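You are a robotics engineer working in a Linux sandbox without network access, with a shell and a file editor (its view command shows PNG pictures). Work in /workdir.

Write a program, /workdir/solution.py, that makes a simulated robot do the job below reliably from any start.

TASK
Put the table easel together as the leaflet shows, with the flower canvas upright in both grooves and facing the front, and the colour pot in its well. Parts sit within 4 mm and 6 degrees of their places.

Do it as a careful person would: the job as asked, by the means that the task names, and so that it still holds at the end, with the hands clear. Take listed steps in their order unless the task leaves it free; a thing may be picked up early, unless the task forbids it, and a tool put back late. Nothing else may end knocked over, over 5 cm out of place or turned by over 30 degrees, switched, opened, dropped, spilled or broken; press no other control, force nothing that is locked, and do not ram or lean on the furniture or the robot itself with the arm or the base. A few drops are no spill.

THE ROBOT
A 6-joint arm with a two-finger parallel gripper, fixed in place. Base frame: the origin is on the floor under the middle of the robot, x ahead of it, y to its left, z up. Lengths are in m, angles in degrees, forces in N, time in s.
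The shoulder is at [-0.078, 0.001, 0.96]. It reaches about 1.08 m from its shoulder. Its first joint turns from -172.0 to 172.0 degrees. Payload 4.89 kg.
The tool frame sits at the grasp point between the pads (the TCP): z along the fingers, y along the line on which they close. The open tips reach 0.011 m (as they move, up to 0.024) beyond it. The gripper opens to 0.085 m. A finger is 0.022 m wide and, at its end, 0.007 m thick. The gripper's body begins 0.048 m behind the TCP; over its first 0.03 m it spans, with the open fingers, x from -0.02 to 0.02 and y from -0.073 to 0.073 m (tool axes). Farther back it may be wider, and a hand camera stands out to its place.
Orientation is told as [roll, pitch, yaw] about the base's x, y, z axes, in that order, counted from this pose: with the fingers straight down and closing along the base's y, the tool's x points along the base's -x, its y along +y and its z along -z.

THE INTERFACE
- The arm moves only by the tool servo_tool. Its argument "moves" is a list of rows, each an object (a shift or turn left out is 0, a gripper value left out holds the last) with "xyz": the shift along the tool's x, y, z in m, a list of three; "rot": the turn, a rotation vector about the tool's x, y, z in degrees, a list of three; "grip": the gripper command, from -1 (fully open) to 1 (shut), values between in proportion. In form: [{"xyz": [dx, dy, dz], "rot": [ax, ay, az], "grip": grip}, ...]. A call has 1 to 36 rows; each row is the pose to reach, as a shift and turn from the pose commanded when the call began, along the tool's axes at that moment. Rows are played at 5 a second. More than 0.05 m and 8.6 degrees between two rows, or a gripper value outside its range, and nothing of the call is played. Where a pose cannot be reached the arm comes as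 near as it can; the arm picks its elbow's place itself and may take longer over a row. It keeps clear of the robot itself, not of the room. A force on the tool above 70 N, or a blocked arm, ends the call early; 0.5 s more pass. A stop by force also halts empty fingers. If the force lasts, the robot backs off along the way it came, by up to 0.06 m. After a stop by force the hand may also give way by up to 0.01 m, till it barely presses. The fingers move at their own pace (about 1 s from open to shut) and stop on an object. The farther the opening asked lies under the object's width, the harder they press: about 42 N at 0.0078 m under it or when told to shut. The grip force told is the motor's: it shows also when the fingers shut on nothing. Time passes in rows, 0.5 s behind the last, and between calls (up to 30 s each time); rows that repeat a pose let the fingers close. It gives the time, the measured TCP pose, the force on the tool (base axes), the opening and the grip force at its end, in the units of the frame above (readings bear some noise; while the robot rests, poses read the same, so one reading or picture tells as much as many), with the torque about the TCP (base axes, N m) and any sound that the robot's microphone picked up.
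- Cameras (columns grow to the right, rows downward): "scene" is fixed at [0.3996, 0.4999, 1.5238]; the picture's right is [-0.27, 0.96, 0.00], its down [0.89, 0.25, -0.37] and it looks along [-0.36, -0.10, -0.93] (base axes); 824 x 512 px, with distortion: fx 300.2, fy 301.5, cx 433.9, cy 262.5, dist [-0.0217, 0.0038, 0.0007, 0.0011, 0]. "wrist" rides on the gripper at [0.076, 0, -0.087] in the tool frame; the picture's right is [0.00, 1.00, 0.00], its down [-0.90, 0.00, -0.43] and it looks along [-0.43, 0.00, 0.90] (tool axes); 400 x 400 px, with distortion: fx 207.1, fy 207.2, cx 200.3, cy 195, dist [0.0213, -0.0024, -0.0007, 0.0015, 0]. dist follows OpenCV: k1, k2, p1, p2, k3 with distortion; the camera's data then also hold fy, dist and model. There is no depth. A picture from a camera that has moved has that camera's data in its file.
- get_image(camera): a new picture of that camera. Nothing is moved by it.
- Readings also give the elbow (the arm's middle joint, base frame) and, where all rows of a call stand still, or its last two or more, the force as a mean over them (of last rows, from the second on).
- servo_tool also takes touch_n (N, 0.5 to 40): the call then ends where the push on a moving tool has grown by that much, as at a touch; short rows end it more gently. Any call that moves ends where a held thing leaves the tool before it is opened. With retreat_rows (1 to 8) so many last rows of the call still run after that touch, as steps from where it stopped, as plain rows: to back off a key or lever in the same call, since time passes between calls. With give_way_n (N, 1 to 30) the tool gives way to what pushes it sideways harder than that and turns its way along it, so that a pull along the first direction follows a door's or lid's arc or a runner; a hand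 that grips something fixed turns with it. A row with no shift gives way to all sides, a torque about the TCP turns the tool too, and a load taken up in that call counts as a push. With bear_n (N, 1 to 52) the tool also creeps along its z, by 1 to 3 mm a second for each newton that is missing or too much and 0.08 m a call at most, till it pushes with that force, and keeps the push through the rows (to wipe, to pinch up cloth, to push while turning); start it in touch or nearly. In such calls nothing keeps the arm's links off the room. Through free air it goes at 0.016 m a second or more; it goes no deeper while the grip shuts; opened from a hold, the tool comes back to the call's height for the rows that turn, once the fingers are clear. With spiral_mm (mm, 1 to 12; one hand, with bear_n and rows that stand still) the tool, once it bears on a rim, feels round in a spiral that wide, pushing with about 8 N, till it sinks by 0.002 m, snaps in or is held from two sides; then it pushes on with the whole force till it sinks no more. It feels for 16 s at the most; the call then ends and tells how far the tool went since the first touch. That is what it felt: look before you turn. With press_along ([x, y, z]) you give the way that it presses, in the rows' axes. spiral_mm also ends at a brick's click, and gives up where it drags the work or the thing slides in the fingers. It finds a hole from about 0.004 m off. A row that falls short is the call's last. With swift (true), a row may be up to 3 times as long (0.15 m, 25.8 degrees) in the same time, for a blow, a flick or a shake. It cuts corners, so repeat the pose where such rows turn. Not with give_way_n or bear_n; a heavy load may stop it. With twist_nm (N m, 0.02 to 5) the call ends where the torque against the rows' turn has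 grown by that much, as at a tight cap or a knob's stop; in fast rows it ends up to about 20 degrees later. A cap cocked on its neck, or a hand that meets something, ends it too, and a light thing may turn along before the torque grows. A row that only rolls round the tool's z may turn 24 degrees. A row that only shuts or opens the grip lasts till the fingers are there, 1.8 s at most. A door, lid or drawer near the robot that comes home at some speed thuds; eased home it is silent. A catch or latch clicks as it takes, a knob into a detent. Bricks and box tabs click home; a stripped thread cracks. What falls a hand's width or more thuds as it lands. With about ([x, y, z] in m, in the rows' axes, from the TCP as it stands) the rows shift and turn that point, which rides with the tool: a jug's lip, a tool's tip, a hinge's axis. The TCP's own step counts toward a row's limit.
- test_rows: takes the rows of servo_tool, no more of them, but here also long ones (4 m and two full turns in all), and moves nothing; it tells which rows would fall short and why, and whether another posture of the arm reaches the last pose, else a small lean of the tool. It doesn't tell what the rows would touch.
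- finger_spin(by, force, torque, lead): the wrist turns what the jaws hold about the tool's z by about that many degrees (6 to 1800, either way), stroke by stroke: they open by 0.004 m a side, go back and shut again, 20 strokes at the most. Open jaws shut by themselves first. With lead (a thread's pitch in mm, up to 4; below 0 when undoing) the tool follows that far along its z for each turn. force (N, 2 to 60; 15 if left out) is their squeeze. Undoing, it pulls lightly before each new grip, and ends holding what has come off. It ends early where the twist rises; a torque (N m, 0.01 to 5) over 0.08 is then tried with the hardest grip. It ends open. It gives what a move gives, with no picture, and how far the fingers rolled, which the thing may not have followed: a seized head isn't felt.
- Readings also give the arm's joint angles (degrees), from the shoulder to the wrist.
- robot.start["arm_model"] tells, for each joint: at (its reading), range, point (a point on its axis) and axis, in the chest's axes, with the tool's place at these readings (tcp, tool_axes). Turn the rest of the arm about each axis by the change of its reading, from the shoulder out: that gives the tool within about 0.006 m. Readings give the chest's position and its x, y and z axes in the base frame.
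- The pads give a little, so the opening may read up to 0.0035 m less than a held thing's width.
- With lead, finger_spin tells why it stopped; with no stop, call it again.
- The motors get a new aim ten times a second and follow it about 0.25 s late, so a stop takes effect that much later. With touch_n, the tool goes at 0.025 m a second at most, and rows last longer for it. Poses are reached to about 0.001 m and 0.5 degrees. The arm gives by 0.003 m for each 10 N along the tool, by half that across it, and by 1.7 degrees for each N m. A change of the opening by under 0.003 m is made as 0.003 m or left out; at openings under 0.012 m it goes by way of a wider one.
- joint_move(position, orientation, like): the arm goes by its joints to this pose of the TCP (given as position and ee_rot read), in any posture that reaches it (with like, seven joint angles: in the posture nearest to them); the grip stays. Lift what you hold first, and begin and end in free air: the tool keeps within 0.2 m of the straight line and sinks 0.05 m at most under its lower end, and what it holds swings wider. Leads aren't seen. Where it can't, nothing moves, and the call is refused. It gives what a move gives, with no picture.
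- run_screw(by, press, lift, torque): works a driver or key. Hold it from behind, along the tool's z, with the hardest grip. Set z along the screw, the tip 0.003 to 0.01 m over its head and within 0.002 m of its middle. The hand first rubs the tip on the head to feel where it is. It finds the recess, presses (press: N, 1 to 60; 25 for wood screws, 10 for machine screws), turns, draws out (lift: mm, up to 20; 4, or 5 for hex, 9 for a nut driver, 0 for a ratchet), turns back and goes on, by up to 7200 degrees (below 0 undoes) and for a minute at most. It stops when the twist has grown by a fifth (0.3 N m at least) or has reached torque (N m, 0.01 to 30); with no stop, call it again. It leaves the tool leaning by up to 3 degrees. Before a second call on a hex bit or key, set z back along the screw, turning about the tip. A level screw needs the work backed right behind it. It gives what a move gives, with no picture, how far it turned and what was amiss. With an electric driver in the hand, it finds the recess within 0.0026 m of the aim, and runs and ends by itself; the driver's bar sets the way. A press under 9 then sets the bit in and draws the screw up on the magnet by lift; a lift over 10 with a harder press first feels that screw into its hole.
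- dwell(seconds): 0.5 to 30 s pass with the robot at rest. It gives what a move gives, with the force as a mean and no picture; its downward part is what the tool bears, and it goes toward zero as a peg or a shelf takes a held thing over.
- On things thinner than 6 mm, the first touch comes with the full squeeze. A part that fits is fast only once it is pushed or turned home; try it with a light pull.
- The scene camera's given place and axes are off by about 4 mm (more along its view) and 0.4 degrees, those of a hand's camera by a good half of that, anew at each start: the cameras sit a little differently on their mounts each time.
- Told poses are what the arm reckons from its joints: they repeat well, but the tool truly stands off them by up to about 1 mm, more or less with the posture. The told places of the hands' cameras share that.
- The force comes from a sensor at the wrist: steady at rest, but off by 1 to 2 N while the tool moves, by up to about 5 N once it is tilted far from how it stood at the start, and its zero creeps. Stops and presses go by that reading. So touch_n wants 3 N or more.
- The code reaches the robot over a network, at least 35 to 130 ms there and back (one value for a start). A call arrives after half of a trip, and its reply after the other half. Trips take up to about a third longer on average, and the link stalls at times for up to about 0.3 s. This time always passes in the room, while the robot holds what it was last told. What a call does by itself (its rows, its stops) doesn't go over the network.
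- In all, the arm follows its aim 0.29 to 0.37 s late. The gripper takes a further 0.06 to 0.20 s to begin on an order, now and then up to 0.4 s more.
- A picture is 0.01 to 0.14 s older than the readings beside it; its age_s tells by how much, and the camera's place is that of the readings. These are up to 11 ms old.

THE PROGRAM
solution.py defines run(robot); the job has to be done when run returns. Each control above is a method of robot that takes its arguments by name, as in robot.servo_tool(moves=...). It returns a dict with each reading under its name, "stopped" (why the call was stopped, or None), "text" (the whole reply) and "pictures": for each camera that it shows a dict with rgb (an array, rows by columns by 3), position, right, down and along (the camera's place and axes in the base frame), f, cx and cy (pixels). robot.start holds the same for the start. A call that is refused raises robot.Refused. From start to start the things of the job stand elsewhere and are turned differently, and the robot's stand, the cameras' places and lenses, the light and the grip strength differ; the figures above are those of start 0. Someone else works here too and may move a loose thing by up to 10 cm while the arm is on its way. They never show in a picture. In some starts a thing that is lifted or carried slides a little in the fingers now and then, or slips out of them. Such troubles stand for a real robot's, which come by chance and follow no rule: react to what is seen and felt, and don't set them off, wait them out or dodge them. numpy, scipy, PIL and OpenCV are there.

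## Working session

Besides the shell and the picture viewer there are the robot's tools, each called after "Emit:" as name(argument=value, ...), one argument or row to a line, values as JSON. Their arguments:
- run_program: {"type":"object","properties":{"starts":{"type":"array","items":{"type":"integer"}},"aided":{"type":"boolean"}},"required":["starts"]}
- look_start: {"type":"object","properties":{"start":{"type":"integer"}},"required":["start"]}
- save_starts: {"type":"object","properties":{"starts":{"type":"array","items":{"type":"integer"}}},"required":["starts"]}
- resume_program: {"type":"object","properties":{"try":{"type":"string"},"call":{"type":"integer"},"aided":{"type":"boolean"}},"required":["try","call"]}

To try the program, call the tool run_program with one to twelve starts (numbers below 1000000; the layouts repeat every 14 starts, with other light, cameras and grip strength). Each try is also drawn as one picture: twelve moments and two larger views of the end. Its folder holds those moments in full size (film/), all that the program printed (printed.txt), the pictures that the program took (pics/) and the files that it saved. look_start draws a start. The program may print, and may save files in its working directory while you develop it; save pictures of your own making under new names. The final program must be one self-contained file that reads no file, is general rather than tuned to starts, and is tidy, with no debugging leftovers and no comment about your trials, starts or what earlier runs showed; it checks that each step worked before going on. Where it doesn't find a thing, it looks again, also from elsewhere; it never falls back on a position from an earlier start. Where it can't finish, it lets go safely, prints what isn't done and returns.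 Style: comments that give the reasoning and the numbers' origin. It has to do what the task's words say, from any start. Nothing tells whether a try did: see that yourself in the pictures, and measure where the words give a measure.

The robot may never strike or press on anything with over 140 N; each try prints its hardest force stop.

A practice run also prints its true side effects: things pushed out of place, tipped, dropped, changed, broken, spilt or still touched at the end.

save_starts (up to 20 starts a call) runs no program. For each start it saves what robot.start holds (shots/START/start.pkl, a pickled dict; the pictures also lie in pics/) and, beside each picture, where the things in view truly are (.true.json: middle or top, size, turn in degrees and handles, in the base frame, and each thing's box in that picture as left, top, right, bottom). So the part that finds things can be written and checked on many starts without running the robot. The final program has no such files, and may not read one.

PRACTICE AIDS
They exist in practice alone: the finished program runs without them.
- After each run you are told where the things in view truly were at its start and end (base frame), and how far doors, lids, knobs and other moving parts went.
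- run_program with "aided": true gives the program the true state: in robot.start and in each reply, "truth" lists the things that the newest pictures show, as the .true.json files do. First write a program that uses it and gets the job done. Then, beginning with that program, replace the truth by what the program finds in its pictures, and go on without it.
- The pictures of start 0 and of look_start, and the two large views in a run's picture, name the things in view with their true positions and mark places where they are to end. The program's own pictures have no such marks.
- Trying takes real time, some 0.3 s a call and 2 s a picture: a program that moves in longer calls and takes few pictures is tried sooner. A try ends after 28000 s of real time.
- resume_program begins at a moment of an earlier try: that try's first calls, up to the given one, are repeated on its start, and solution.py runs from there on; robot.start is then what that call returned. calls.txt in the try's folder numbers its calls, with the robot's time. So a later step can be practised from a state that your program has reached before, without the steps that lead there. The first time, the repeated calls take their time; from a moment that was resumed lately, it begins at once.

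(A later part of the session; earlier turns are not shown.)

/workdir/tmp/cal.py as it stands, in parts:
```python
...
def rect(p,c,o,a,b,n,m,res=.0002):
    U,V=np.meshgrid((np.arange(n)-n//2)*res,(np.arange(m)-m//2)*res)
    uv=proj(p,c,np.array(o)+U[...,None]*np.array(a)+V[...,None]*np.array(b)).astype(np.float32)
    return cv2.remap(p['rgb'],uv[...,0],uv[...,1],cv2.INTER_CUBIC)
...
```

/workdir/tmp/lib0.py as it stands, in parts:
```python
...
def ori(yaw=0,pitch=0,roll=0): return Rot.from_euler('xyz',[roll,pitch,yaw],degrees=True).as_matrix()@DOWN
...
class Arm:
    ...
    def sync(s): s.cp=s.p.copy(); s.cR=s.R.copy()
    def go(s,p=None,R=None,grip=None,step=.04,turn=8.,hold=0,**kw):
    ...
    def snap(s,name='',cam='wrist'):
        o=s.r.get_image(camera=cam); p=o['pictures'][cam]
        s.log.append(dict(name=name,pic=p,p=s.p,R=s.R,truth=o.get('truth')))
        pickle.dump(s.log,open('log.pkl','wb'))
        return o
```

View /workdir/tmp/a.png

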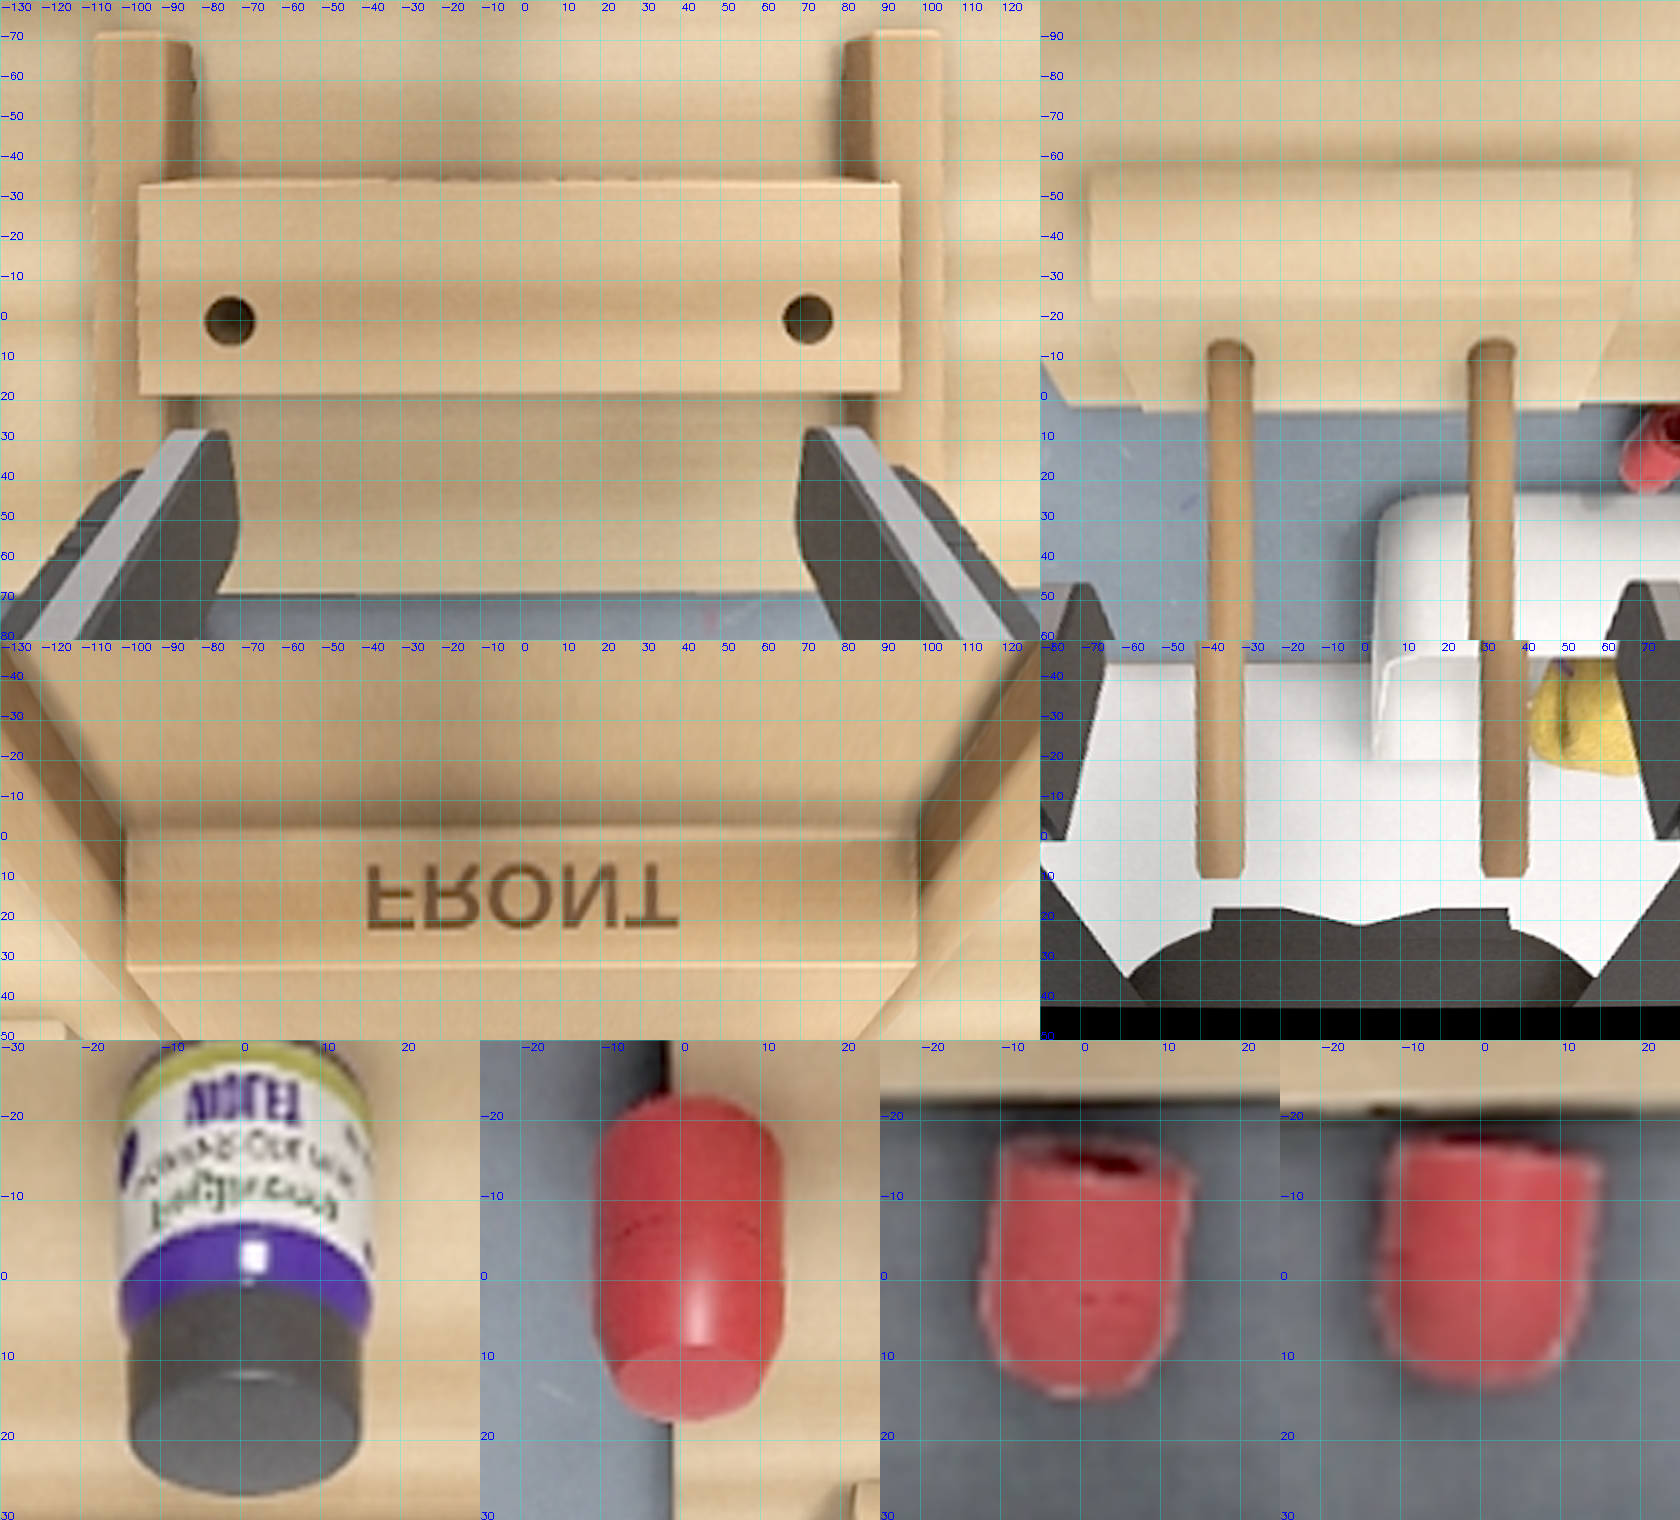

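```bash
cd /workdir; cat > tmp/k2.py <<'E'
from cal import *
for f in ('runs/004_start9/log.pkl','runs/003_start6/log.pkl'):
    L=[l for l in pickle.load(open(f,'rb')) if l['name']!='hand']
    A=np.vstack([np.hstack([l['R'],np.eye(3)]) for l in L]);b=np.concatenate([l['pic']['position']-l['p'] for l in L])
    x=np.linalg.lstsq(A,b,rcond=None)[0];print(x*1000,((A@x-b)*1000).reshape(-1,3).std(0))
    print(((A@x-b)*1000).reshape(-1,3)[:12].T)
    M=[l['R'].T@np.array([l['pic'][k] for k in('right','down','along')]).T for l in L]
    m=Rot.from_matrix(M).mean();print(np.array([l['R']@(Rot.from_matrix(a)*m.inv()).as_rotvec(degrees=True) for a,l in zip(M,L)])[:12].T)
E
python3 tmp/k2.py
```

```text
[ 75.7016  -0.0291 -87.097    0.0397  -1.0632  -1.4887] [0.1918 0.1522 0.1643]
[[-0.0625 -0.1077 -0.311  -0.1138  0.1445 -0.1071  0.0093  0.1551  0.0551 -0.3231  0.0198 -0.1347]
 [-0.0076 -0.0427 -0.0916  0.2557 -0.1993  0.271   0.0005 -0.1945 -0.0945  0.154  -0.0974 -0.0967]
 [ 0.0035  0.1336 -0.0842  0.0759 -0.0565  0.0154  0.1122 -0.1205 -0.1205  0.1436  0.1745 -0.261 ]]
[[ 0.0074 -0.026   0.0382  0.0035  0.024   0.0184  0.0489 -0.0156 -0.0094 -0.0036  0.0214  0.0085]
 [ 0.016   0.0413  0.0926  0.0183  0.0097  0.0414  0.0838  0.0463  0.0632  0.1026 -0.018   0.0585]
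 [-0.0271  0.0284  0.0578  0.0642  0.0451  0.0025  0.0517 -0.0216 -0.0156  0.0118  0.0123  0.047 ]]
[ 75.7616  -0.0927 -86.8822   0.5087   0.7078  -1.1908] [0.2062 0.1339 0.2576]
[[ 0.3208  0.2306 -0.0205 -0.1203  0.2311 -0.0144 -0.1197  0.0714 -0.1193  0.0891 -0.0031  0.5109]
 [ 0.0486 -0.1391 -0.0403  0.1098  0.1601 -0.2601 -0.0068 -0.1414  0.1206  0.0209 -0.0898  0.1389]
 [ 0.0898  0.3883 -0.1019  0.1032 -0.0013  0.0028 -0.0119  0.1029 -0.2799  0.078   0.0535 -0.8093]]
[[ 0.0425  0.0077 -0.0027 -0.1027 -0.0008 -0.0404 -0.0452 -0.0141 -0.0421 -0.0094 -0.0542 -0.0423]
 [-0.0795  0.0079 -0.0241 -0.0482 -0.1132 -0.0145  0.0315 -0.089   0.015  -0.0002 -0.0323 -0.1542]
 [-0.091   0.0795  0.0627  0.0445  0.005  -0.0479  0.0383  0.0172 -0.007  -0.085   0.0452 -0.0858]]
```

```bash
mkdir -p /workdir/src; cd /workdir/src; cat > a_geometry.py <<'E'
import itertools

import cv2
import numpy as np
from scipy import ndimage
from scipy.spatial.transform import Rotation

MM = 0.001
X, Y, Z = np.eye(3)


class Trouble(Exception):
    """A step did not work out; the caller may look again and retry."""


# ----------------------------------------------------------------------------
# Rigid frames, as 4 x 4 matrices
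# ----------------------------------------------------------------------------

def frame(origin=(0, 0, 0), axes=np.eye(3)):
    pose = np.eye(4)
    pose[:3, :3], pose[:3, 3] = axes, origin
    return pose


def shift(x=0.0, y=0.0, z=0.0):
    return frame((x, y, z))


def turn(axis, degrees):
    return frame(axes=Rotation.from_rotvec(np.radians(degrees) * np.asarray(axis, float)).as_matrix())


def twist(six):
    """A shift (m) and a rotation vector (rad) as a frame."""
    return frame(six[:3], Rotation.from_rotvec(six[3:]).as_matrix())


def untwist(pose):
    return np.r_[pose[:3, 3], Rotation.from_matrix(pose[:3, :3]).as_rotvec()]


def inverse(pose):
    return frame(-pose[:3, :3].T @ pose[:3, 3], pose[:3, :3].T)


def apply(pose, points):
    return np.asarray(points) @ pose[:3, :3].T + pose[:3, 3]


def unit(vectors):
    return vectors / np.maximum(np.linalg.norm(vectors, axis=-1, keepdims=True), 1e-12)


def heading(pose):
    """The direction of the frame's x axis seen from above, in degrees."""
    return np.degrees(np.arctan2(pose[1, 0], pose[0, 0]))


def angle(a, b):
    return np.degrees(np.arccos(np.clip(unit(a) @ unit(b), -1, 1)))


def apart(a, b):
    return np.linalg.norm(a[:3, 3] - b[:3, 3])


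def upended(pose, direction):
    """The frame swung the short way, about its origin, till its z points along direction."""
    swing = Rotation.align_vectors([direction], [pose[:3, 2]])[0]
    return frame(pose[:3, 3], swing.as_matrix() @ pose[:3, :3])


# ----------------------------------------------------------------------------
# Solid models, which serve both to find things in pictures and to keep clear of them
# ----------------------------------------------------------------------------

class Shape:
    """A union of simple solids, given in mm.

    boxes:  (x0, x1, y0, y1, z0, z1)
    lathes: (x, y, outline), convex bodies turned about z; outline lists (radius, z) upward
    rims:   (x, y, z, radius), the mouths of holes
    """

    def __init__(self, boxes=(), lathes=(), rims=(), spacing=3.0):
        self.boxes = np.array(boxes, float).reshape(-1, 3, 2) * MM
        self.lathes = [(np.array([x, y, 0.0]) * MM, np.array(outline, float) * MM) for x, y, outline in lathes]
        self.rims = np.array(rims, float).reshape(-1, 4) * MM
        self.spacing = spacing * MM
        self.sharp = self._sharp_edges()
        self.hulls = [np.array(list(itertools.product(*box))) for box in self.boxes]
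        self.hulls += [np.vstack([self._ring(centre + z * Z, r, 16)[0] for r, z in outline])
                       for centre, outline in self.lathes]
        self.corners = np.vstack(self.hulls)
        self.middle = (self.corners.min(0) + self.corners.max(0)) / 2
        self.radius = np.linalg.norm(self.corners - self.middle, axis=1).max()

    def _ring(self, centre, radius, count=None):
        count = count or max(24, int(2 * np.pi * radius / self.spacing))
        phi = np.arange(count) * 2 * np.pi / count
        outward = np.c_[np.cos(phi), np.sin(phi), 0 * phi]
        return centre + radius * outward, np.cross(Z, outward)

    def _sharp_edges(self):
        """Points and tangents along the rims and along those box edges that are no flat seams."""
        found = [self._ring(rim[:3], rim[3]) for rim in self.rims]
        for box, k in itertools.product(self.boxes, range(3)):
            i, j = (k + 1) % 3, (k + 2) % 3
            count = max(1, round((box[k, 1] - box[k, 0]) / self.spacing))
            for a, b in itertools.product(box[i], box[j]):
                points = np.zeros((count, 3))
                points[:, i], points[:, j] = a, b
                points[:, k] = box[k, 0] + (np.arange(count) + 0.5) / count * (box[k, 1] - box[k, 0])
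                # At a true edge one or three of the four quadrants round it are solid.
                solid = sum(self.distance(points + 0.1 * MM * (u * np.eye(3)[i] + v * np.eye(3)[j])) < 0
                            for u in (-1, 1) for v in (-1, 1))
                points = points[solid % 2 == 1]
                found.append((points, np.tile(np.eye(3)[k], (len(points), 1))))
        return found

    def _turned_edges(self, centre, outline, eye):
        """Where a lathe turns away from the eye, and its sharp circles that face the eye."""
        profile = np.vstack([[0, outline[0, 1]], outline, [0, outline[-1, 1]]])
        normals = unit(np.diff(profile, axis=0) @ [[0, -1], [1, 0]])
        eye = eye - centre
        for k, (r, z) in enumerate(outline):
            points, tangents = self._ring(z * Z, r)
            radial = np.cross(tangents, Z) @ eye - r
            below, above = (n[0] * radial + n[1] * (eye[2] - z) > 0 for n in normals[k:k + 2])
            keep = below | above if normals[k] @ normals[k + 1] < 0.6 else below ^ above
            yield centre + points[keep], tangents[keep]
        for (r0, z0), (r1, z1), n in zip(outline, outline[1:], normals[1:]):
            cosine = (r0 - n[1] * (eye[2] - z0) / max(n[0], 1e-6)) / max(np.hypot(*eye[:2]), 1e-6)
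            if abs(cosine) < 1:
                for phi in np.arctan2(eye[1], eye[0]) + np.arccos(cosine) * np.array([-1, 1]):
                    outward = np.array([np.cos(phi), np.sin(phi), 0])
                    start, run = r0 * outward + z0 * Z, (r1 - r0) * outward + (z1 - z0) * Z
                    count = max(1, round(np.linalg.norm(run) / self.spacing))
                    yield (centre + start + np.outer((np.arange(count) + 0.5) / count, run),
                           np.tile(unit(run), (count, 1)))

    def edges(self, eye):
        """Points and tangents of the edges that show from the eye (all in the shape's frame)."""
        found = list(self.sharp)
        for centre, outline in self.lathes:
            found += self._turned_edges(centre, outline, eye)
        points, tangents = (np.vstack(column) for column in zip(*found))
        seen = ~self.hides(points, eye, boxes_only=True)
        return points[seen], tangents[seen]

    def hides(self, points, eye, margin=-0.05 * MM, boxes_only=False):
        """Which of the points lie behind this shape, grown by the margin, as seen from the eye."""
        boxes = [*self.boxes] if boxes_only else [np.c_[hull.min(0), hull.max(0)] for hull in self.hulls]
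        hidden = np.zeros(len(points), bool)
        rays = eye - points
        rays[np.abs(rays) < 1e-9] = 1e-9
        for box in boxes:
            a, b = (box[:, 0] - margin - points) / rays, (box[:, 1] + margin - points) / rays
            enter, leave = np.minimum(a, b).max(1), np.maximum(a, b).min(1)
            hidden |= (enter < leave) & (leave > 0) & (enter < 1)
        return hidden

    def distance(self, points):
        """From each point to the shape, negative inside; lathes count as their enclosing cylinders."""
        nearest = np.full(points.shape[:-1], np.inf)
        gaps = [np.maximum(box[:, 0] - points, points - box[:, 1]) for box in self.boxes]
        for centre, outline in self.lathes:
            radial = np.linalg.norm((points - centre)[..., :2], axis=-1) - outline[:, 0].max()
            axial = np.maximum(outline[0, 1] - points[..., 2], points[..., 2] - outline[-1, 1])
            gaps.append(np.stack([radial, axial], -1))
        for gap in gaps:
            nearest = np.minimum(nearest, np.linalg.norm(np.maximum(gap, 0), axis=-1) + np.minimum(gap.max(-1), 0))
        return nearest
E
cat > ../tmp/dims.py <<'E'
import sys,pickle
exec(open('src/a_geometry.py').read())
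from scipy.optimize import least_squares
np.set_printoptions(precision=2,suppress=True,linewidth=200)
L=[l for l in pickle.load(open('runs/004_start9/log.pkl','rb')) if l['name']!='hand']
M0=frame((.0757,0,-.087),np.array([[0,1,0],[-.9026,0,-.4305],[-.4305,0,.9026]]).T)
class Shot:
    def __init__(s,l):
        p=l['pic'];K=np.array([[p['f'],0,p['cx']],[0,p['fy'],p['cy']],[0,0,1]])
        mx,my=cv2.initUndistortRectifyMap(K,np.array(p['dist']),None,K,(400,400),cv2.CV_32FC1)
        s.rgb=cv2.remap(p['rgb'],mx,my,cv2.INTER_CUBIC,borderMode=cv2.BORDER_REPLICATE).astype(np.float32);s.K=K
        R=Rotation.from_matrix(np.array([p['right'],p['down'],p['along']]).T).as_matrix()
        s.tool=frame(l['p'],R@M0[:3,:3].T)
        g=s.rgb;hand=((g.max(2)-g.min(2))<22)&(np.arange(400)[:,None]>225)&(g.max(2)<175);s.hand=cv2.dilate(hand.astype(np.uint8),np.ones((7,7)))>0
    def proj(s,P,c):
        q=apply(inverse(s.tool@M0@twist(c)),P);return q[:,:2]/q[:,2:]*[s.K[0,0],s.K[1,1]]+s.K[:2,2]
S=[Shot(l) for l in L]
def match(s,P,T,c,R):
    uv=s.proj(P,c);t=unit(s.proj(P+T*1e-4,c)-uv);n=t[:,::-1]*[1,-1]
    ok=(uv>6).all(1)&(uv<394).all(1);i=np.clip(uv,0,399).round().astype(int);ok&=~s.hand[i[:,1],i[:,0]]
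    o=np.arange(-R-1.5,R+1.51,.25)
    pr=0
    for a in(-1,0,1):
        g=(uv[:,None]+o[None,:,None]*n[:,None]+a*t[:,None]).astype(np.float32);pr=pr+cv2.remap(s.rgb,g[...,0],g[...,1],cv2.INTER_CUBIC)/3
    d=np.linalg.norm(ndimage.gaussian_filter1d(pr,2.,axis=1,order=1),axis=2)*4
    pk=np.zeros_like(d);pk[:,6:-6]=np.where((d[:,6:-6]>=d[:,5:-7])&(d[:,6:-6]>d[:,7:-5]),d[:,6:-6],0)
    k=np.clip((pk*np.exp(-.5*(o/R*1.5)**2)).argmax(1),1,len(o)-2);r=np.arange(len(k));a,b,e=d[r,k-1],d[r,k],d[r,k+1]
    off=o[k]+.125*(a-e)/np.minimum(a-2*b+e,-1e-6);w=np.clip((pk[r,k]-3)/10,0,1)*ok
    return uv+n*np.where(w>0,off,0)[:,None],n,w
def B(hx,y0,y1,z0,z1): return (-hx,hx,y0,y1,z0,z1)
MODELS={
'foot':(dict(hx=95,y0=-34.5,y1=18.5,rx=115,ry0=-74,ry1=61,rz=22,hs=72,hr=6.3),lambda d:Shape([B(d['hx'],d['y0'],d['y1'],0,36),(d['hx'],d['rx'],d['ry0'],d['ry1'],0,d['rz']),(-d['rx'],-d['hx'],d['ry0'],d['ry1'],0,d['rz'])],rims=[(k*d['hs'],0,36,d['hr']) for k in(-1,1)]),shift(.595,.5957,.749),[1,2,3,4,5,6]),
'ledge':(dict(hx=92,hy=14,h=14,rx=62,gy=7,tx=60,ty=-62,tz=4,wy=-41,wr=20,wi=16.6,wz=13,hs=72,hr=6.7),lambda d:Shape([B(d['hx'],-d['hy'],d['hy'],0,d['h']),B(d['rx'],d['gy'],d['hy'],d['h'],20),B(d['rx'],-d['hy'],-d['gy'],d['h'],20),B(d['tx'],d['ty'],-d['hy'],0,d['tz'])],[(0,d['wy'],[(d['wr'],d['tz']+.01),(d['wr'],d['wz'])])],[(k*d['hs'],0,d['h'],d['hr']) for k in(-1,1)]+[(0,d['wy'],d['wz'],d['wi'])]),shift(.395,.467,.749),[6,8,10,11,12,26,27]),
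'bar':(dict(hx=92,hy=14,h=6,rx=62,hs=72,hr=6.7),lambda d:Shape([B(d['hx'],-d['hy'],d['hy'],d['h'],20),B(d['rx'],7,d['hy'],0,d['h']),B(d['rx'],-d['hy'],-7,0,d['h'])],rims=[(k*d['hs'],0,20,d['hr']) for k in(-1,1)]),shift(.795,.447,.749),[15,16,17,5]),
'pot':(dict(r=15.4,h1=25,h2=28,rl=14.3,h=39.5),lambda d:Shape([],[(0,0,[(d['r'],0),(d['r'],d['h1'])]),(0,0,[(d['rl'],d['h2']),(d['rl'],d['h'])])]),shift(.595,.447,.749),[13,14,3,4]),
'knob':(dict(r=12,h1=22,rt=9,h=28),lambda d:Shape([],[(0,0,[(d['r'],0),(d['r'],d['h1']),(d['rt'],d['h'])])],spacing=2),shift(.267,.521,.749),[23,24,25,11,12]),
'stand':(dict(hx=62,hy=20,h=30),lambda d:Shape([B(d['hx'],-d['hy'],d['hy'],0,d['h'])]),shift(.37,.627,.749),[25,26,27,21,22]),
'canvas':(dict(hx=60,hy=6,h=90,sx=65,s0=7,s1=13,sh=14),lambda d:Shape([B(d['hx'],-d['hy'],d['hy'],0,d['h']),B(d['sx'],d['s0'],d['s1'],0,d['sh']),B(d['sx'],-d['s1'],-d['s0'],0,d['sh'])]),shift(.835,.602,.749)@turn(Z,-90),[18,19,20,16]),
}
c=np.array([.0003,-.0028,.0008,-.0013,.0007,.0034]);tiles=[]
for name,(d,mk,pose,idx) in MODELS.items():
    keys=list(d);d0=dict(d)
    for R in (3,3,2,2,1.5,1.5,1.2,1.2):
        sh=mk(d);rows=[];res=[];W=[]
        alt=[mk({**d,k:d[k]+.001}) for k in keys]
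        for i in idx:
            s=S[i];eye=apply(inverse(pose),(s.tool@M0@twist(c))[:3,3]);P,T=sh.edges(eye);Pw=apply(pose,P)
            tg,n,w=match(s,Pw,T@pose[:3,:3].T,c,R);r=((s.proj(Pw,c)-tg)*n).sum(1);J=[]
            for a in alt:
                P2=a.edges(eye)[0]
                J.append((((s.proj(apply(pose,P2),c)-tg)*n).sum(1)-r)/.001 if len(P2)==len(P) else 0*r)
            for k in (0,1,2,5):
                J.append((((s.proj(apply(pose@twist(np.eye(6)[k]*1e-6),P),c)-tg)*n).sum(1)-r)/1e-3)
            rows.append(np.array(J).T);res.append(r);W.append(w/(1+(r/(.4*R))**2))
        J=np.vstack(rows);r=np.concatenate(res);w=np.concatenate(W);J[np.abs(J)>50]=0
        st=-np.linalg.solve(J.T@(J*w[:,None])+np.eye(J.shape[1])*.5,J.T@(w*r))
        for k,v in zip(keys,st): d[k]+=v
        pose=pose@twist(np.r_[st[-4:-1],0,0,st[-1]]*1e-3)
    print(name,{k:round(float(v),1) for k,v in d.items()},pose[:3,3]*1000,round(heading(pose),2),'rms',np.sqrt((w*r*r).sum()/w.sum()))
    for i in idx[:3]:
        s=S[i];P,T=mk(d).edges(apply(inverse(pose),(s.tool@M0@twist(c))[:3,3]));uv=s.proj(apply(pose,P),c)
        lo=np.clip(uv.min(0)-8,0,399).astype(int);hi=np.clip(uv.max(0)+8,0,399).astype(int);z=min(500/(hi-lo)[0],280/(hi-lo)[1])
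        im=cv2.resize(s.rgb[lo[1]:hi[1],lo[0]:hi[0],::-1].clip(0,255).astype(np.uint8),None,fx=z,fy=z,interpolation=cv2.INTER_CUBIC)
        for u in (uv-lo+.5)*z-.5: cv2.circle(im,tuple(u.round().astype(int).tolist()),1,(255,255,0),-1)
        tiles.append(np.pad(im,((0,282-im.shape[0]),(0,502-im.shape[1]),(0,0))))
cv2.imwrite('tmp/a.png',np.vstack([np.hstack(tiles[i:i+3]) for i in range(0,len(tiles),3)]))
E
cd ..; python3 tmp/dims.py
```

```text
foot {'hx': 95.7, 'y0': -34.2, 'y1': 18.0, 'rx': 114.7, 'ry0': -74.5, 'ry1': 59.4, 'rz': 21.6, 'hs': 72.4, 'hr': 6.2} [595.74 595.9  748.43] -0.23 rms 0.3216617320242519
ledge {'hx': 92.3, 'hy': 13.8, 'h': 13.8, 'rx': 62.2, 'gy': 8.0, 'tx': 60.1, 'ty': -61.6, 'tz': 4.8, 'wy': -40.1, 'wr': 19.8, 'wi': 16.6, 'wz': 12.4, 'hs': 72.3, 'hr': 6.8} [395.64 465.96 749.  ] -0.14 rms 0.326916777913024
bar {'hx': 92.1, 'hy': 13.9, 'h': 6.2, 'rx': 62.1, 'hs': 72.3, 'hr': 6.8} [795.58 445.55 749.04] -0.27 rms 0.2663923809360254
pot {'r': 15.6, 'h1': 21.2, 'h2': 27.1, 'rl': 14.4, 'h': 37.8} [595.63 445.68 750.92] -0.0 rms 0.34165434005394457
knob {'r': 11.8, 'h1': 19.1, 'rt': 9.0, 'h': 25.9} [267.64 519.94 749.7 ] 0.0 rms 0.3415497847482982
stand {'hx': 64.9, 'hy': 19.9, 'h': 29.6} [370.86 626.03 749.86] -0.24 rms 0.23331375787245023
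canvas {'hx': 59.9, 'hy': 5.9, 'h': 91.9, 'sx': 64.3, 's0': 5.6, 's1': 15.4, 'sh': 13.2} [835.69 600.51 747.15] -90.13 rms 0.32268738614836895
```

View /workdir/tmp/a.png

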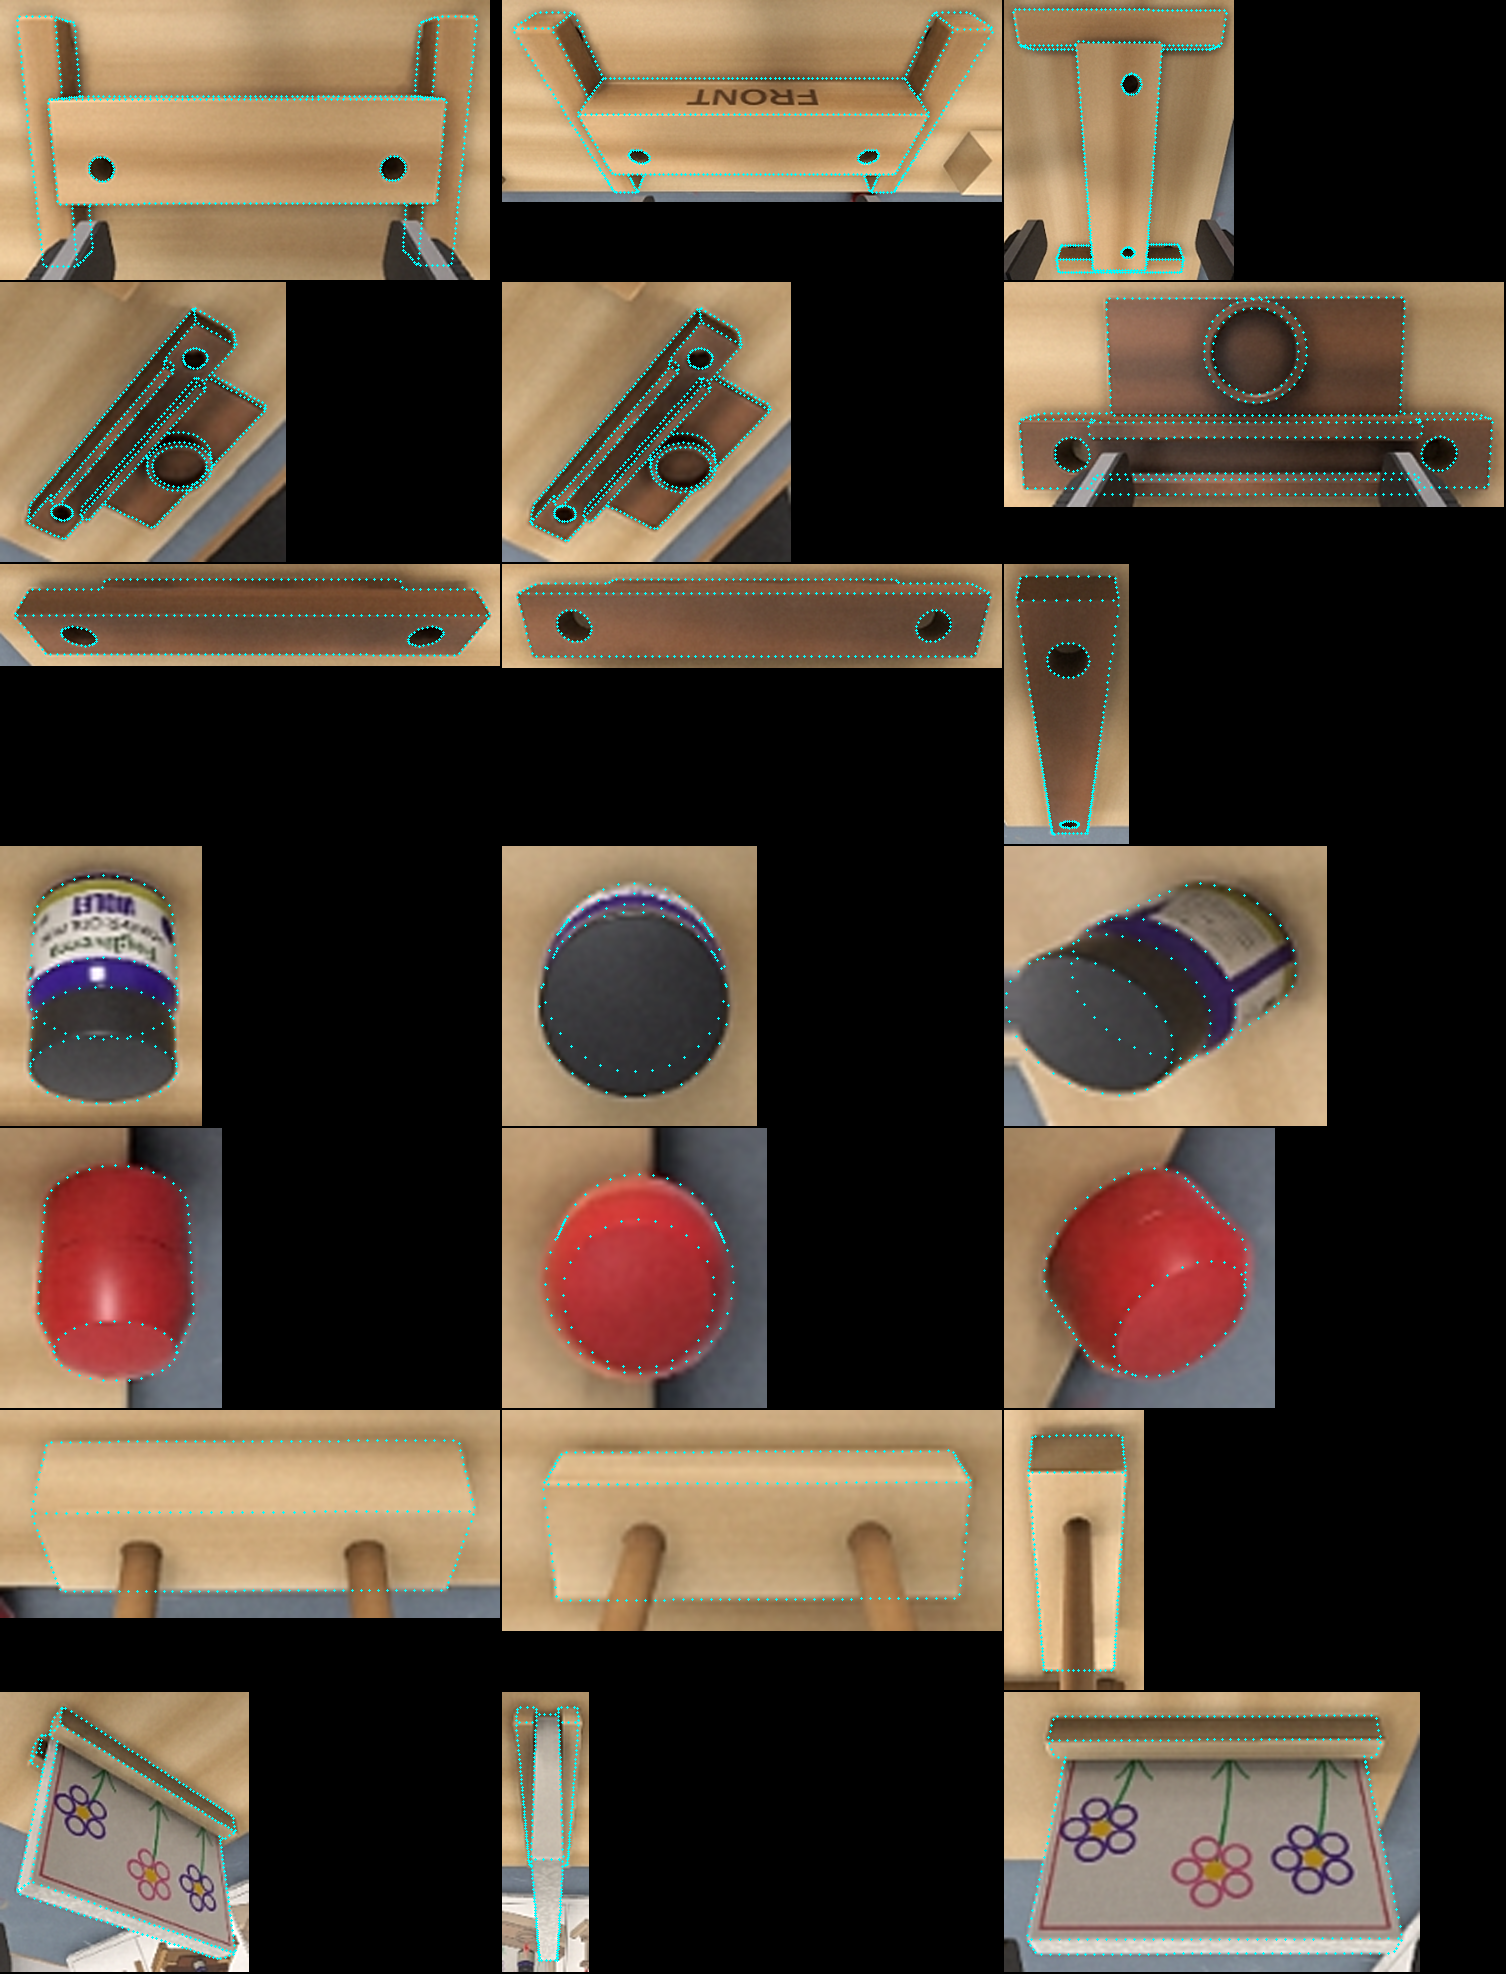

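```bash
cd /workdir; cat tmp/lib0.py > solution.py; cat >> solution.py <<'E'
def run(robot):
    a=Arm(robot)
    sc=robot.start['pictures']['scene']; print(sc['position'],sc['along'],sc['right'])
    c=sc['position']+sc['along']*0.33
    p=np.array([c[0]+.05,c[1],1.1])
    for yaw,g in ((-25,-1),(65,-1),(65,0),(65,1),(155,1),(-25,1)):
        a.go(p,ori(yaw),grip=g,hold=6); a.snap('hand','scene')
    a.go([.40,.52,.95],ori(90),grip=-1)
    for g in (-1,-.6,-.3,0,.15,.35,.45,.72,1):
        a.go([.36,.555,.80],ori(90),grip=g,hold=6); a.snap('gap%.4f'%a.o['finger_gap'])
        a.go([.36,.555,.778],hold=1)
        a.go([.36,.555,.75],touch_n=3,step=.003)
        o=robot.dwell(seconds=.5); print('DWELL',g,o['position'],o['wrist_force'],o['finger_gap'])
    a.go([.36,.555,.85])
    for d in ([.001,0,0],[.001,0,0],[.0005,0,0],[-.0005,0,0],[-.001,0,0],[0,.0003,0],[0,.0003,0],[0,0,0],[0,0,0]):
        q=a.p.copy();a.sync();a.go(a.p+d,hold=1);print('STEP',d,np.round((a.p-q)*1000,1))
    for r in (.5,.3,-.3,-.5):
        a.sync();q=a.o['ee_rot'];a.go(R=Rot.from_euler('x',r,degrees=True).as_matrix()@a.R,hold=1);print('ROT',r,q,a.o['ee_rot'])
    a.sync();a.go(a.p+[.1,-.1,.1])
    for i in range(3):
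        o=robot.dwell(seconds=.5); print('DWELL',o['position'],o['ee_rot'],o['wrist_force'])
    print(robot.test_rows(moves=[{'xyz':[-.3,.6,0]}]))
E
```

```text
(no output)
```

Emit:
run_program(
  starts=[2],
)

```text
start 2: the program ran to its end; ended at 98 s after 77 calls; force stops 0; side effects: none; picture: runs/005_start2/film.png
truly, at the start (base frame, m): easel post middle [0.255, 0.677, 0.834], turned 0.0 degrees; post knob middle [0.152, 0.73, 0.763], turned 147.0 degrees; easel post middle [0.185, 0.677, 0.834], turned 0.0 degrees; post knob middle [0.289, 0.76, 0.752], turned 174.0 degrees; easel ledge middle [0.245, 0.493, 0.759], turned 0.0 degrees; flower canvas middle [0.685, 0.652, 0.794], turned -90.0 degrees; clamp bar middle [0.785, 0.643, 0.757], turned 116.0 degrees; sealed colour pot middle [0.425, 0.482, 0.769], turned -77.0 degrees; easel work board middle [0.445, 0.587, 0.759], turned 0.0 degrees; easel foot middle [0.445, 0.639, 0.767], turned 0.0 degrees
truly, at the end (base frame, m): easel post middle [0.255, 0.677, 0.834], turned 0.0 degrees; post knob middle [0.152, 0.73, 0.763], turned 147.0 degrees; easel post middle [0.185, 0.677, 0.834], turned 0.0 degrees; post knob middle [0.289, 0.76, 0.752], turned 174.0 degrees; easel ledge middle [0.245, 0.493, 0.759], turned 0.0 degrees; flower canvas middle [0.685, 0.652, 0.794], turned -90.0 degrees; clamp bar middle [0.785, 0.643, 0.757], turned 116.0 degrees; sealed colour pot middle [0.425, 0.482, 0.769], turned -77.0 degrees; easel work board middle [0.445, 0.587, 0.759], turned 0.0 degrees; easel foot middle [0.445, 0.639, 0.767], turned 0.0 degrees
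p 0.0 31.9 None [] 0.8s
STEP [0.001, 0, 0] [ 0.1  0.1 -0.2]
go t=81.4 [0.3612 0.5552 0.8498] err [ 0.5  0.4 -0.3] [0. 0. 0.] F [-0.1, -0.1, -0.2] [0.0, -0.03, -0.01] gap 0.0 31.8 None [] 1.2s
STEP [0.001, 0, 0] [ 1.5  0.4 -0.3]
go t=82.5 [0.3622 0.5556 0.8495] err [ 0.4 -0.4  0.1] [0. 0. 0.] F [-0.3, 0.0, 0.1] [-0.01, -0.07, 0.0] gap 0.0 31.6 None [] 0.9s
STEP [0.0005, 0, 0] [ 0.9 -0.4  0.1]
go t=83.5 [0.3621 0.5552 0.8496] err [0.5 0.  0. ] [0. 0. 0.] F [-0.4, -0.1, -0.1] [-0.01, -0.08, -0.02] gap 0.0 31.8 None [] 0.9s
STEP [-0.0005, 0, 0] [0. 0. 0.]
go t=84.6 [0.3616 0.5552 0.8496] err [0.1 0.3 0.1] [0. 0. 0.] F [0.0, -0.2, -0.2] [0.02, -0.02, -0.01] gap 0.0 31.7 None [] 0.8s
STEP [-0.001, 0, 0] [-0.9  0.3  0.1]
go t=85.7 [0.3617 0.5558 0.8497] err [ 0.  -0.3  0. ] [0. 0. 0.] F [-0.1, -0.1, -0.3] [0.0, -0.02, -0.01] gap 0.0 31.8 None [] 0.8s
STEP [0, 0.0003, 0] [0. 0. 0.]
go t=86.8 [0.3617 0.5558 0.8497] err [-1.   0.5 -0.1] [0. 0. 0.] F [-0.2, 0.0, -0.3] [0.01, -0.05, -0.01] gap 0.0 31.3 None [] 1.2s
STEP [0, 0.0003, 0] [-1.   0.8 -0.1]
go t=87.9 [0.3607 0.5563 0.8496] err [0. 0. 0.] [0. 0. 0.] F [0.0, -0.2, 0.1] [0.04, -0.02, -0.01] gap 0.0 31.9 None [] 0.9s
STEP [0, 0, 0] [0. 0. 0.]
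go t=88.9 [0.3607 0.5563 0.8496] err [0. 0. 0.] [0. 0. 0.] F [-0.2, 0.0, -0.1] [0.0, -0.05, 0.0] gap 0.0 31.5 None [] 0.8s
STEP [0, 0, 0] [0. 0. 0.]
go t=90.0 [0.3607 0.5563 0.8496] err [0. 0. 0.] [-0.5 -0.   0. ] F [-0.2, -0.1, 0.1] [0.01, -0.05, 0.0] gap 0.0 31.3 None [] 0.8s
ROT 0.5 [0.1, -0.4, 89.9] [0.1, -0.4, 89.9]
go t=91.1 [0.3607 0.5563 0.8496] err [0.  0.  0.1] [ 0.1 -0.2 -0. ] F [-0.4, -0.3, -0.1] [0.05, -0.08, -0.01] gap 0.0 31.8 None [] 0.8s
ROT 0.3 [0.1, -0.4, 89.9] [-0.1, -0.8, 89.9]
go t=92.2 [0.3607 0.5563 0.8497] err [ 0.  -0.1 -0.1] [0.3 0.  0. ] F [-0.3, -0.1, -0.1] [0.01, -0.05, -0.01] gap 0.0 31.9 None [] 1.0s
ROT -0.3 [-0.1, -0.8, 89.9] [-0.1, -0.8, 89.9]
go t=93.3 [0.3607 0.5562 0.8496] err [-0.1  0.   0. ] [0.1 0.2 0. ] F [0.0, 0.1, 0.1] [-0.01, -0.01, -0.02] gap 0.0 31.7 None [] 0.7s
ROT -0.5 [-0.1, -0.8, 89.9] [0.1, -0.4, 89.9]
go t=95.0 [0.4606 0.4562 0.9496] err [ 1.4 -0.1  0.5] [0.1 0.1 0. ] F [0.1, 0.0, 0.1] [-0.01, 0.01, 0.0] gap 0.0 31.4 None [] 1.3s
DWELL [0.4616, 0.4564, 0.9504] [0.1, -0.4, 89.9] [-0.1, 0.1, -0.2]
DWELL [0.4616, 0.4564, 0.9504] [0.1, -0.4, 89.9] [0.0, 0.0, 0.0]
DWELL [0.4616, 0.4564, 0.9504] [0.1, -0.4, 89.9] [-0.2, -0.1, 0.4]
{'stopped': None, 'text': 'every row is in reach', 'every row is in reach': '', 'pictures': {}}
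```

```bash
cd /workdir; grep -E "DWELL|touch" runs/005_start2/printed.txt | cut -c1-250| head -30; sed -n 8,32p runs/005_start2/printed.txt | cut -c1-250; cat > tmp/h.py <<'E'
exec(open('src/a_geometry.py').read())
import pickle,sys
sys.path.insert(0,'tmp')
from cal import rect
L=pickle.load(open('runs/005_start2/log.pkl','rb'))
T=[]
for l in L[:6]:
    R=l['R'];v=R.T@(l['p']-l['pic']['position']);ax=R[:,0] if abs(v[1])>abs(v[0]) else R[:,1]
    r=.0005;im=rect(l['pic'],np.zeros(6),l['p']-R[:,2]*.1,ax,R[:,2],520,560,r)[...,::-1].copy();im=(255*(im/255.)**.55).astype(np.uint8)
    for k in range(-14,15):
        x=int(260+k*40);y=int(480+k*40);ov=im.copy();cv2.line(ov,(x,0),(x,600),(255,255,0),1);cv2.line(ov,(0,y),(600,y),(255,255,0),1);im=cv2.addWeighted(im,.7,ov,.3,0)
        cv2.putText(im,str(k*20),(x+1,10),0,.35,(0,0,255));cv2.putText(im,str(k*20),(0,y-1),0,.35,(0,0,255))
    T.append(im);print(v)
W=np.vstack([np.hstack([cv2.resize(l['pic']['rgb'][150:,:,::-1],(312,195)) for l in L[i:i+5]]) for i in (6,10)])
cv2.imwrite('tmp/a.png',np.vstack([np.hstack(T[:3]),np.hstack(T[3:]),W]))
E
python3 tmp/h.py
```

```text
DWELL -1 [0.3612, 0.5544, 0.7602] [0.3, 0.1, 0.7] 0.0852
DWELL -0.6 [0.3606, 0.5553, 0.7661] [-0.1, -0.2, 0.7] 0.0684
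DWELL -0.3 [0.3602, 0.5547, 0.769] [0.1, 0.1, 0.8] 0.0552
DWELL 0 [0.3597, 0.5553, 0.7716] [0.1, -0.4, 0.3] 0.0424
DWELL 0.15 [0.3599, 0.5546, 0.7723] [-0.2, -0.1, 0.3] 0.0364
DWELL 0.35 [0.3603, 0.5547, 0.7731] [0.0, 0.0, 0.7] 0.0272
DWELL 0.45 [0.3596, 0.5558, 0.7734] [0.0, 0.0, 0.4] 0.0232
DWELL 0.72 [0.3599, 0.5544, 0.7737] [0.1, 0.1, 0.6] 0.0124
DWELL 1 [0.3602, 0.555, 0.7732] [-0.1, 0.0, 0.2] 0.0
DWELL [0.4616, 0.4564, 0.9504] [0.1, -0.4, 89.9] [-0.1, 0.1, -0.2]
DWELL [0.4616, 0.4564, 0.9504] [0.1, -0.4, 89.9] [0.0, 0.0, 0.0]
DWELL [0.4616, 0.4564, 0.9504] [0.1, -0.4, 89.9] [-0.2, -0.1, 0.4]
go t=21.9 [0.4  0.52 0.95] err [-137.6   24.5  149.3] [ -0.2    0.21 141.8 ] F [0.1, -0.3, 0.0] [0.06, 0.02, 0.0] gap 0.0852 0.1 None [] 0.9s
SHORT clock: 21.9
position: [0.2624, 0.5445, 1.0993]
ee_rot: [0.2, -0.1, -128.2]
wrist_force: [0.1, -0.3, 0.0]
torque: [0.06, 0.02, 0.0]
finger_gap: 0.0852
finger_force: 0.1
joint angles: [56.4, 10.3, 0.0, 85.1, 95.2, 90.2, -175.4]
elbow: [0.096, 0.0671, 1.3778]
out of reach, approached as far as the arm can: row 1 (row 1: joint 6 at its end (1 is at the shoulder); short by 0.013 m and 8.0 degrees)
joints allow a turn about the tool's z of: [350.0, 0.0]
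chest position: [-0.0002, 0.0, 0.9599]
chest axes: [[1.0, 0.0, 0.0], [0.0, 1.0, 0.0], [0.0, 0.0, 1.0]]
go t=27.3 [0.36  0.555 0.8  ] err [ 1.4 -0.6  1. ] [ 0.  -0.3  0.1] F [-0.2, 0.1, 0.5] [-0.01, -0.05, 0.01] gap 0.0852 0.1 None [] 2.7s
go t=28.5 [0.36  0.555 0.778] err [ 1.2 -0.9  0.5] [ 0.  -0.3  0.1] F [0.1, 0.0, 0.1] [0.0, 0.0, 0.0] gap 0.0852 0.1 None [] 0.6s
go t=30.9 [0.36  0.555 0.75 ] err [ 1.3 -0.6 10.2] [ 0.  -0.2  0.1] F [0.7, 0.1, 1.1] [-0.02, 0.02, 0.0] gap 0.0852 0.0 stopped in row 9: the force on the tool changed by as much as was asked; the commanded pose now lies on the row's line, as far alo
clock: 30.9
position: [0.3613, 0.5544, 0.7602]
ee_rot: [-0.2, 0.0, 90.1]
wrist_force: [0.7, 0.1, 1.1]
torque: [-0.02, 0.02, 0.0]
finger_gap: 0.0852
finger_force: 0.0
joint angles: [49.3, 37.5, 0.0, 101.5, 139.0, 90.1, -40.8]
[-0.239  -0.0071  0.264 ]
[ 0.0064 -0.2392  0.2635]
[ 0.0064 -0.2392  0.2635]
[ 0.0064 -0.2392  0.2636]
[0.2392 0.0045 0.2632]
[0.049  0.2309 0.2647]
```

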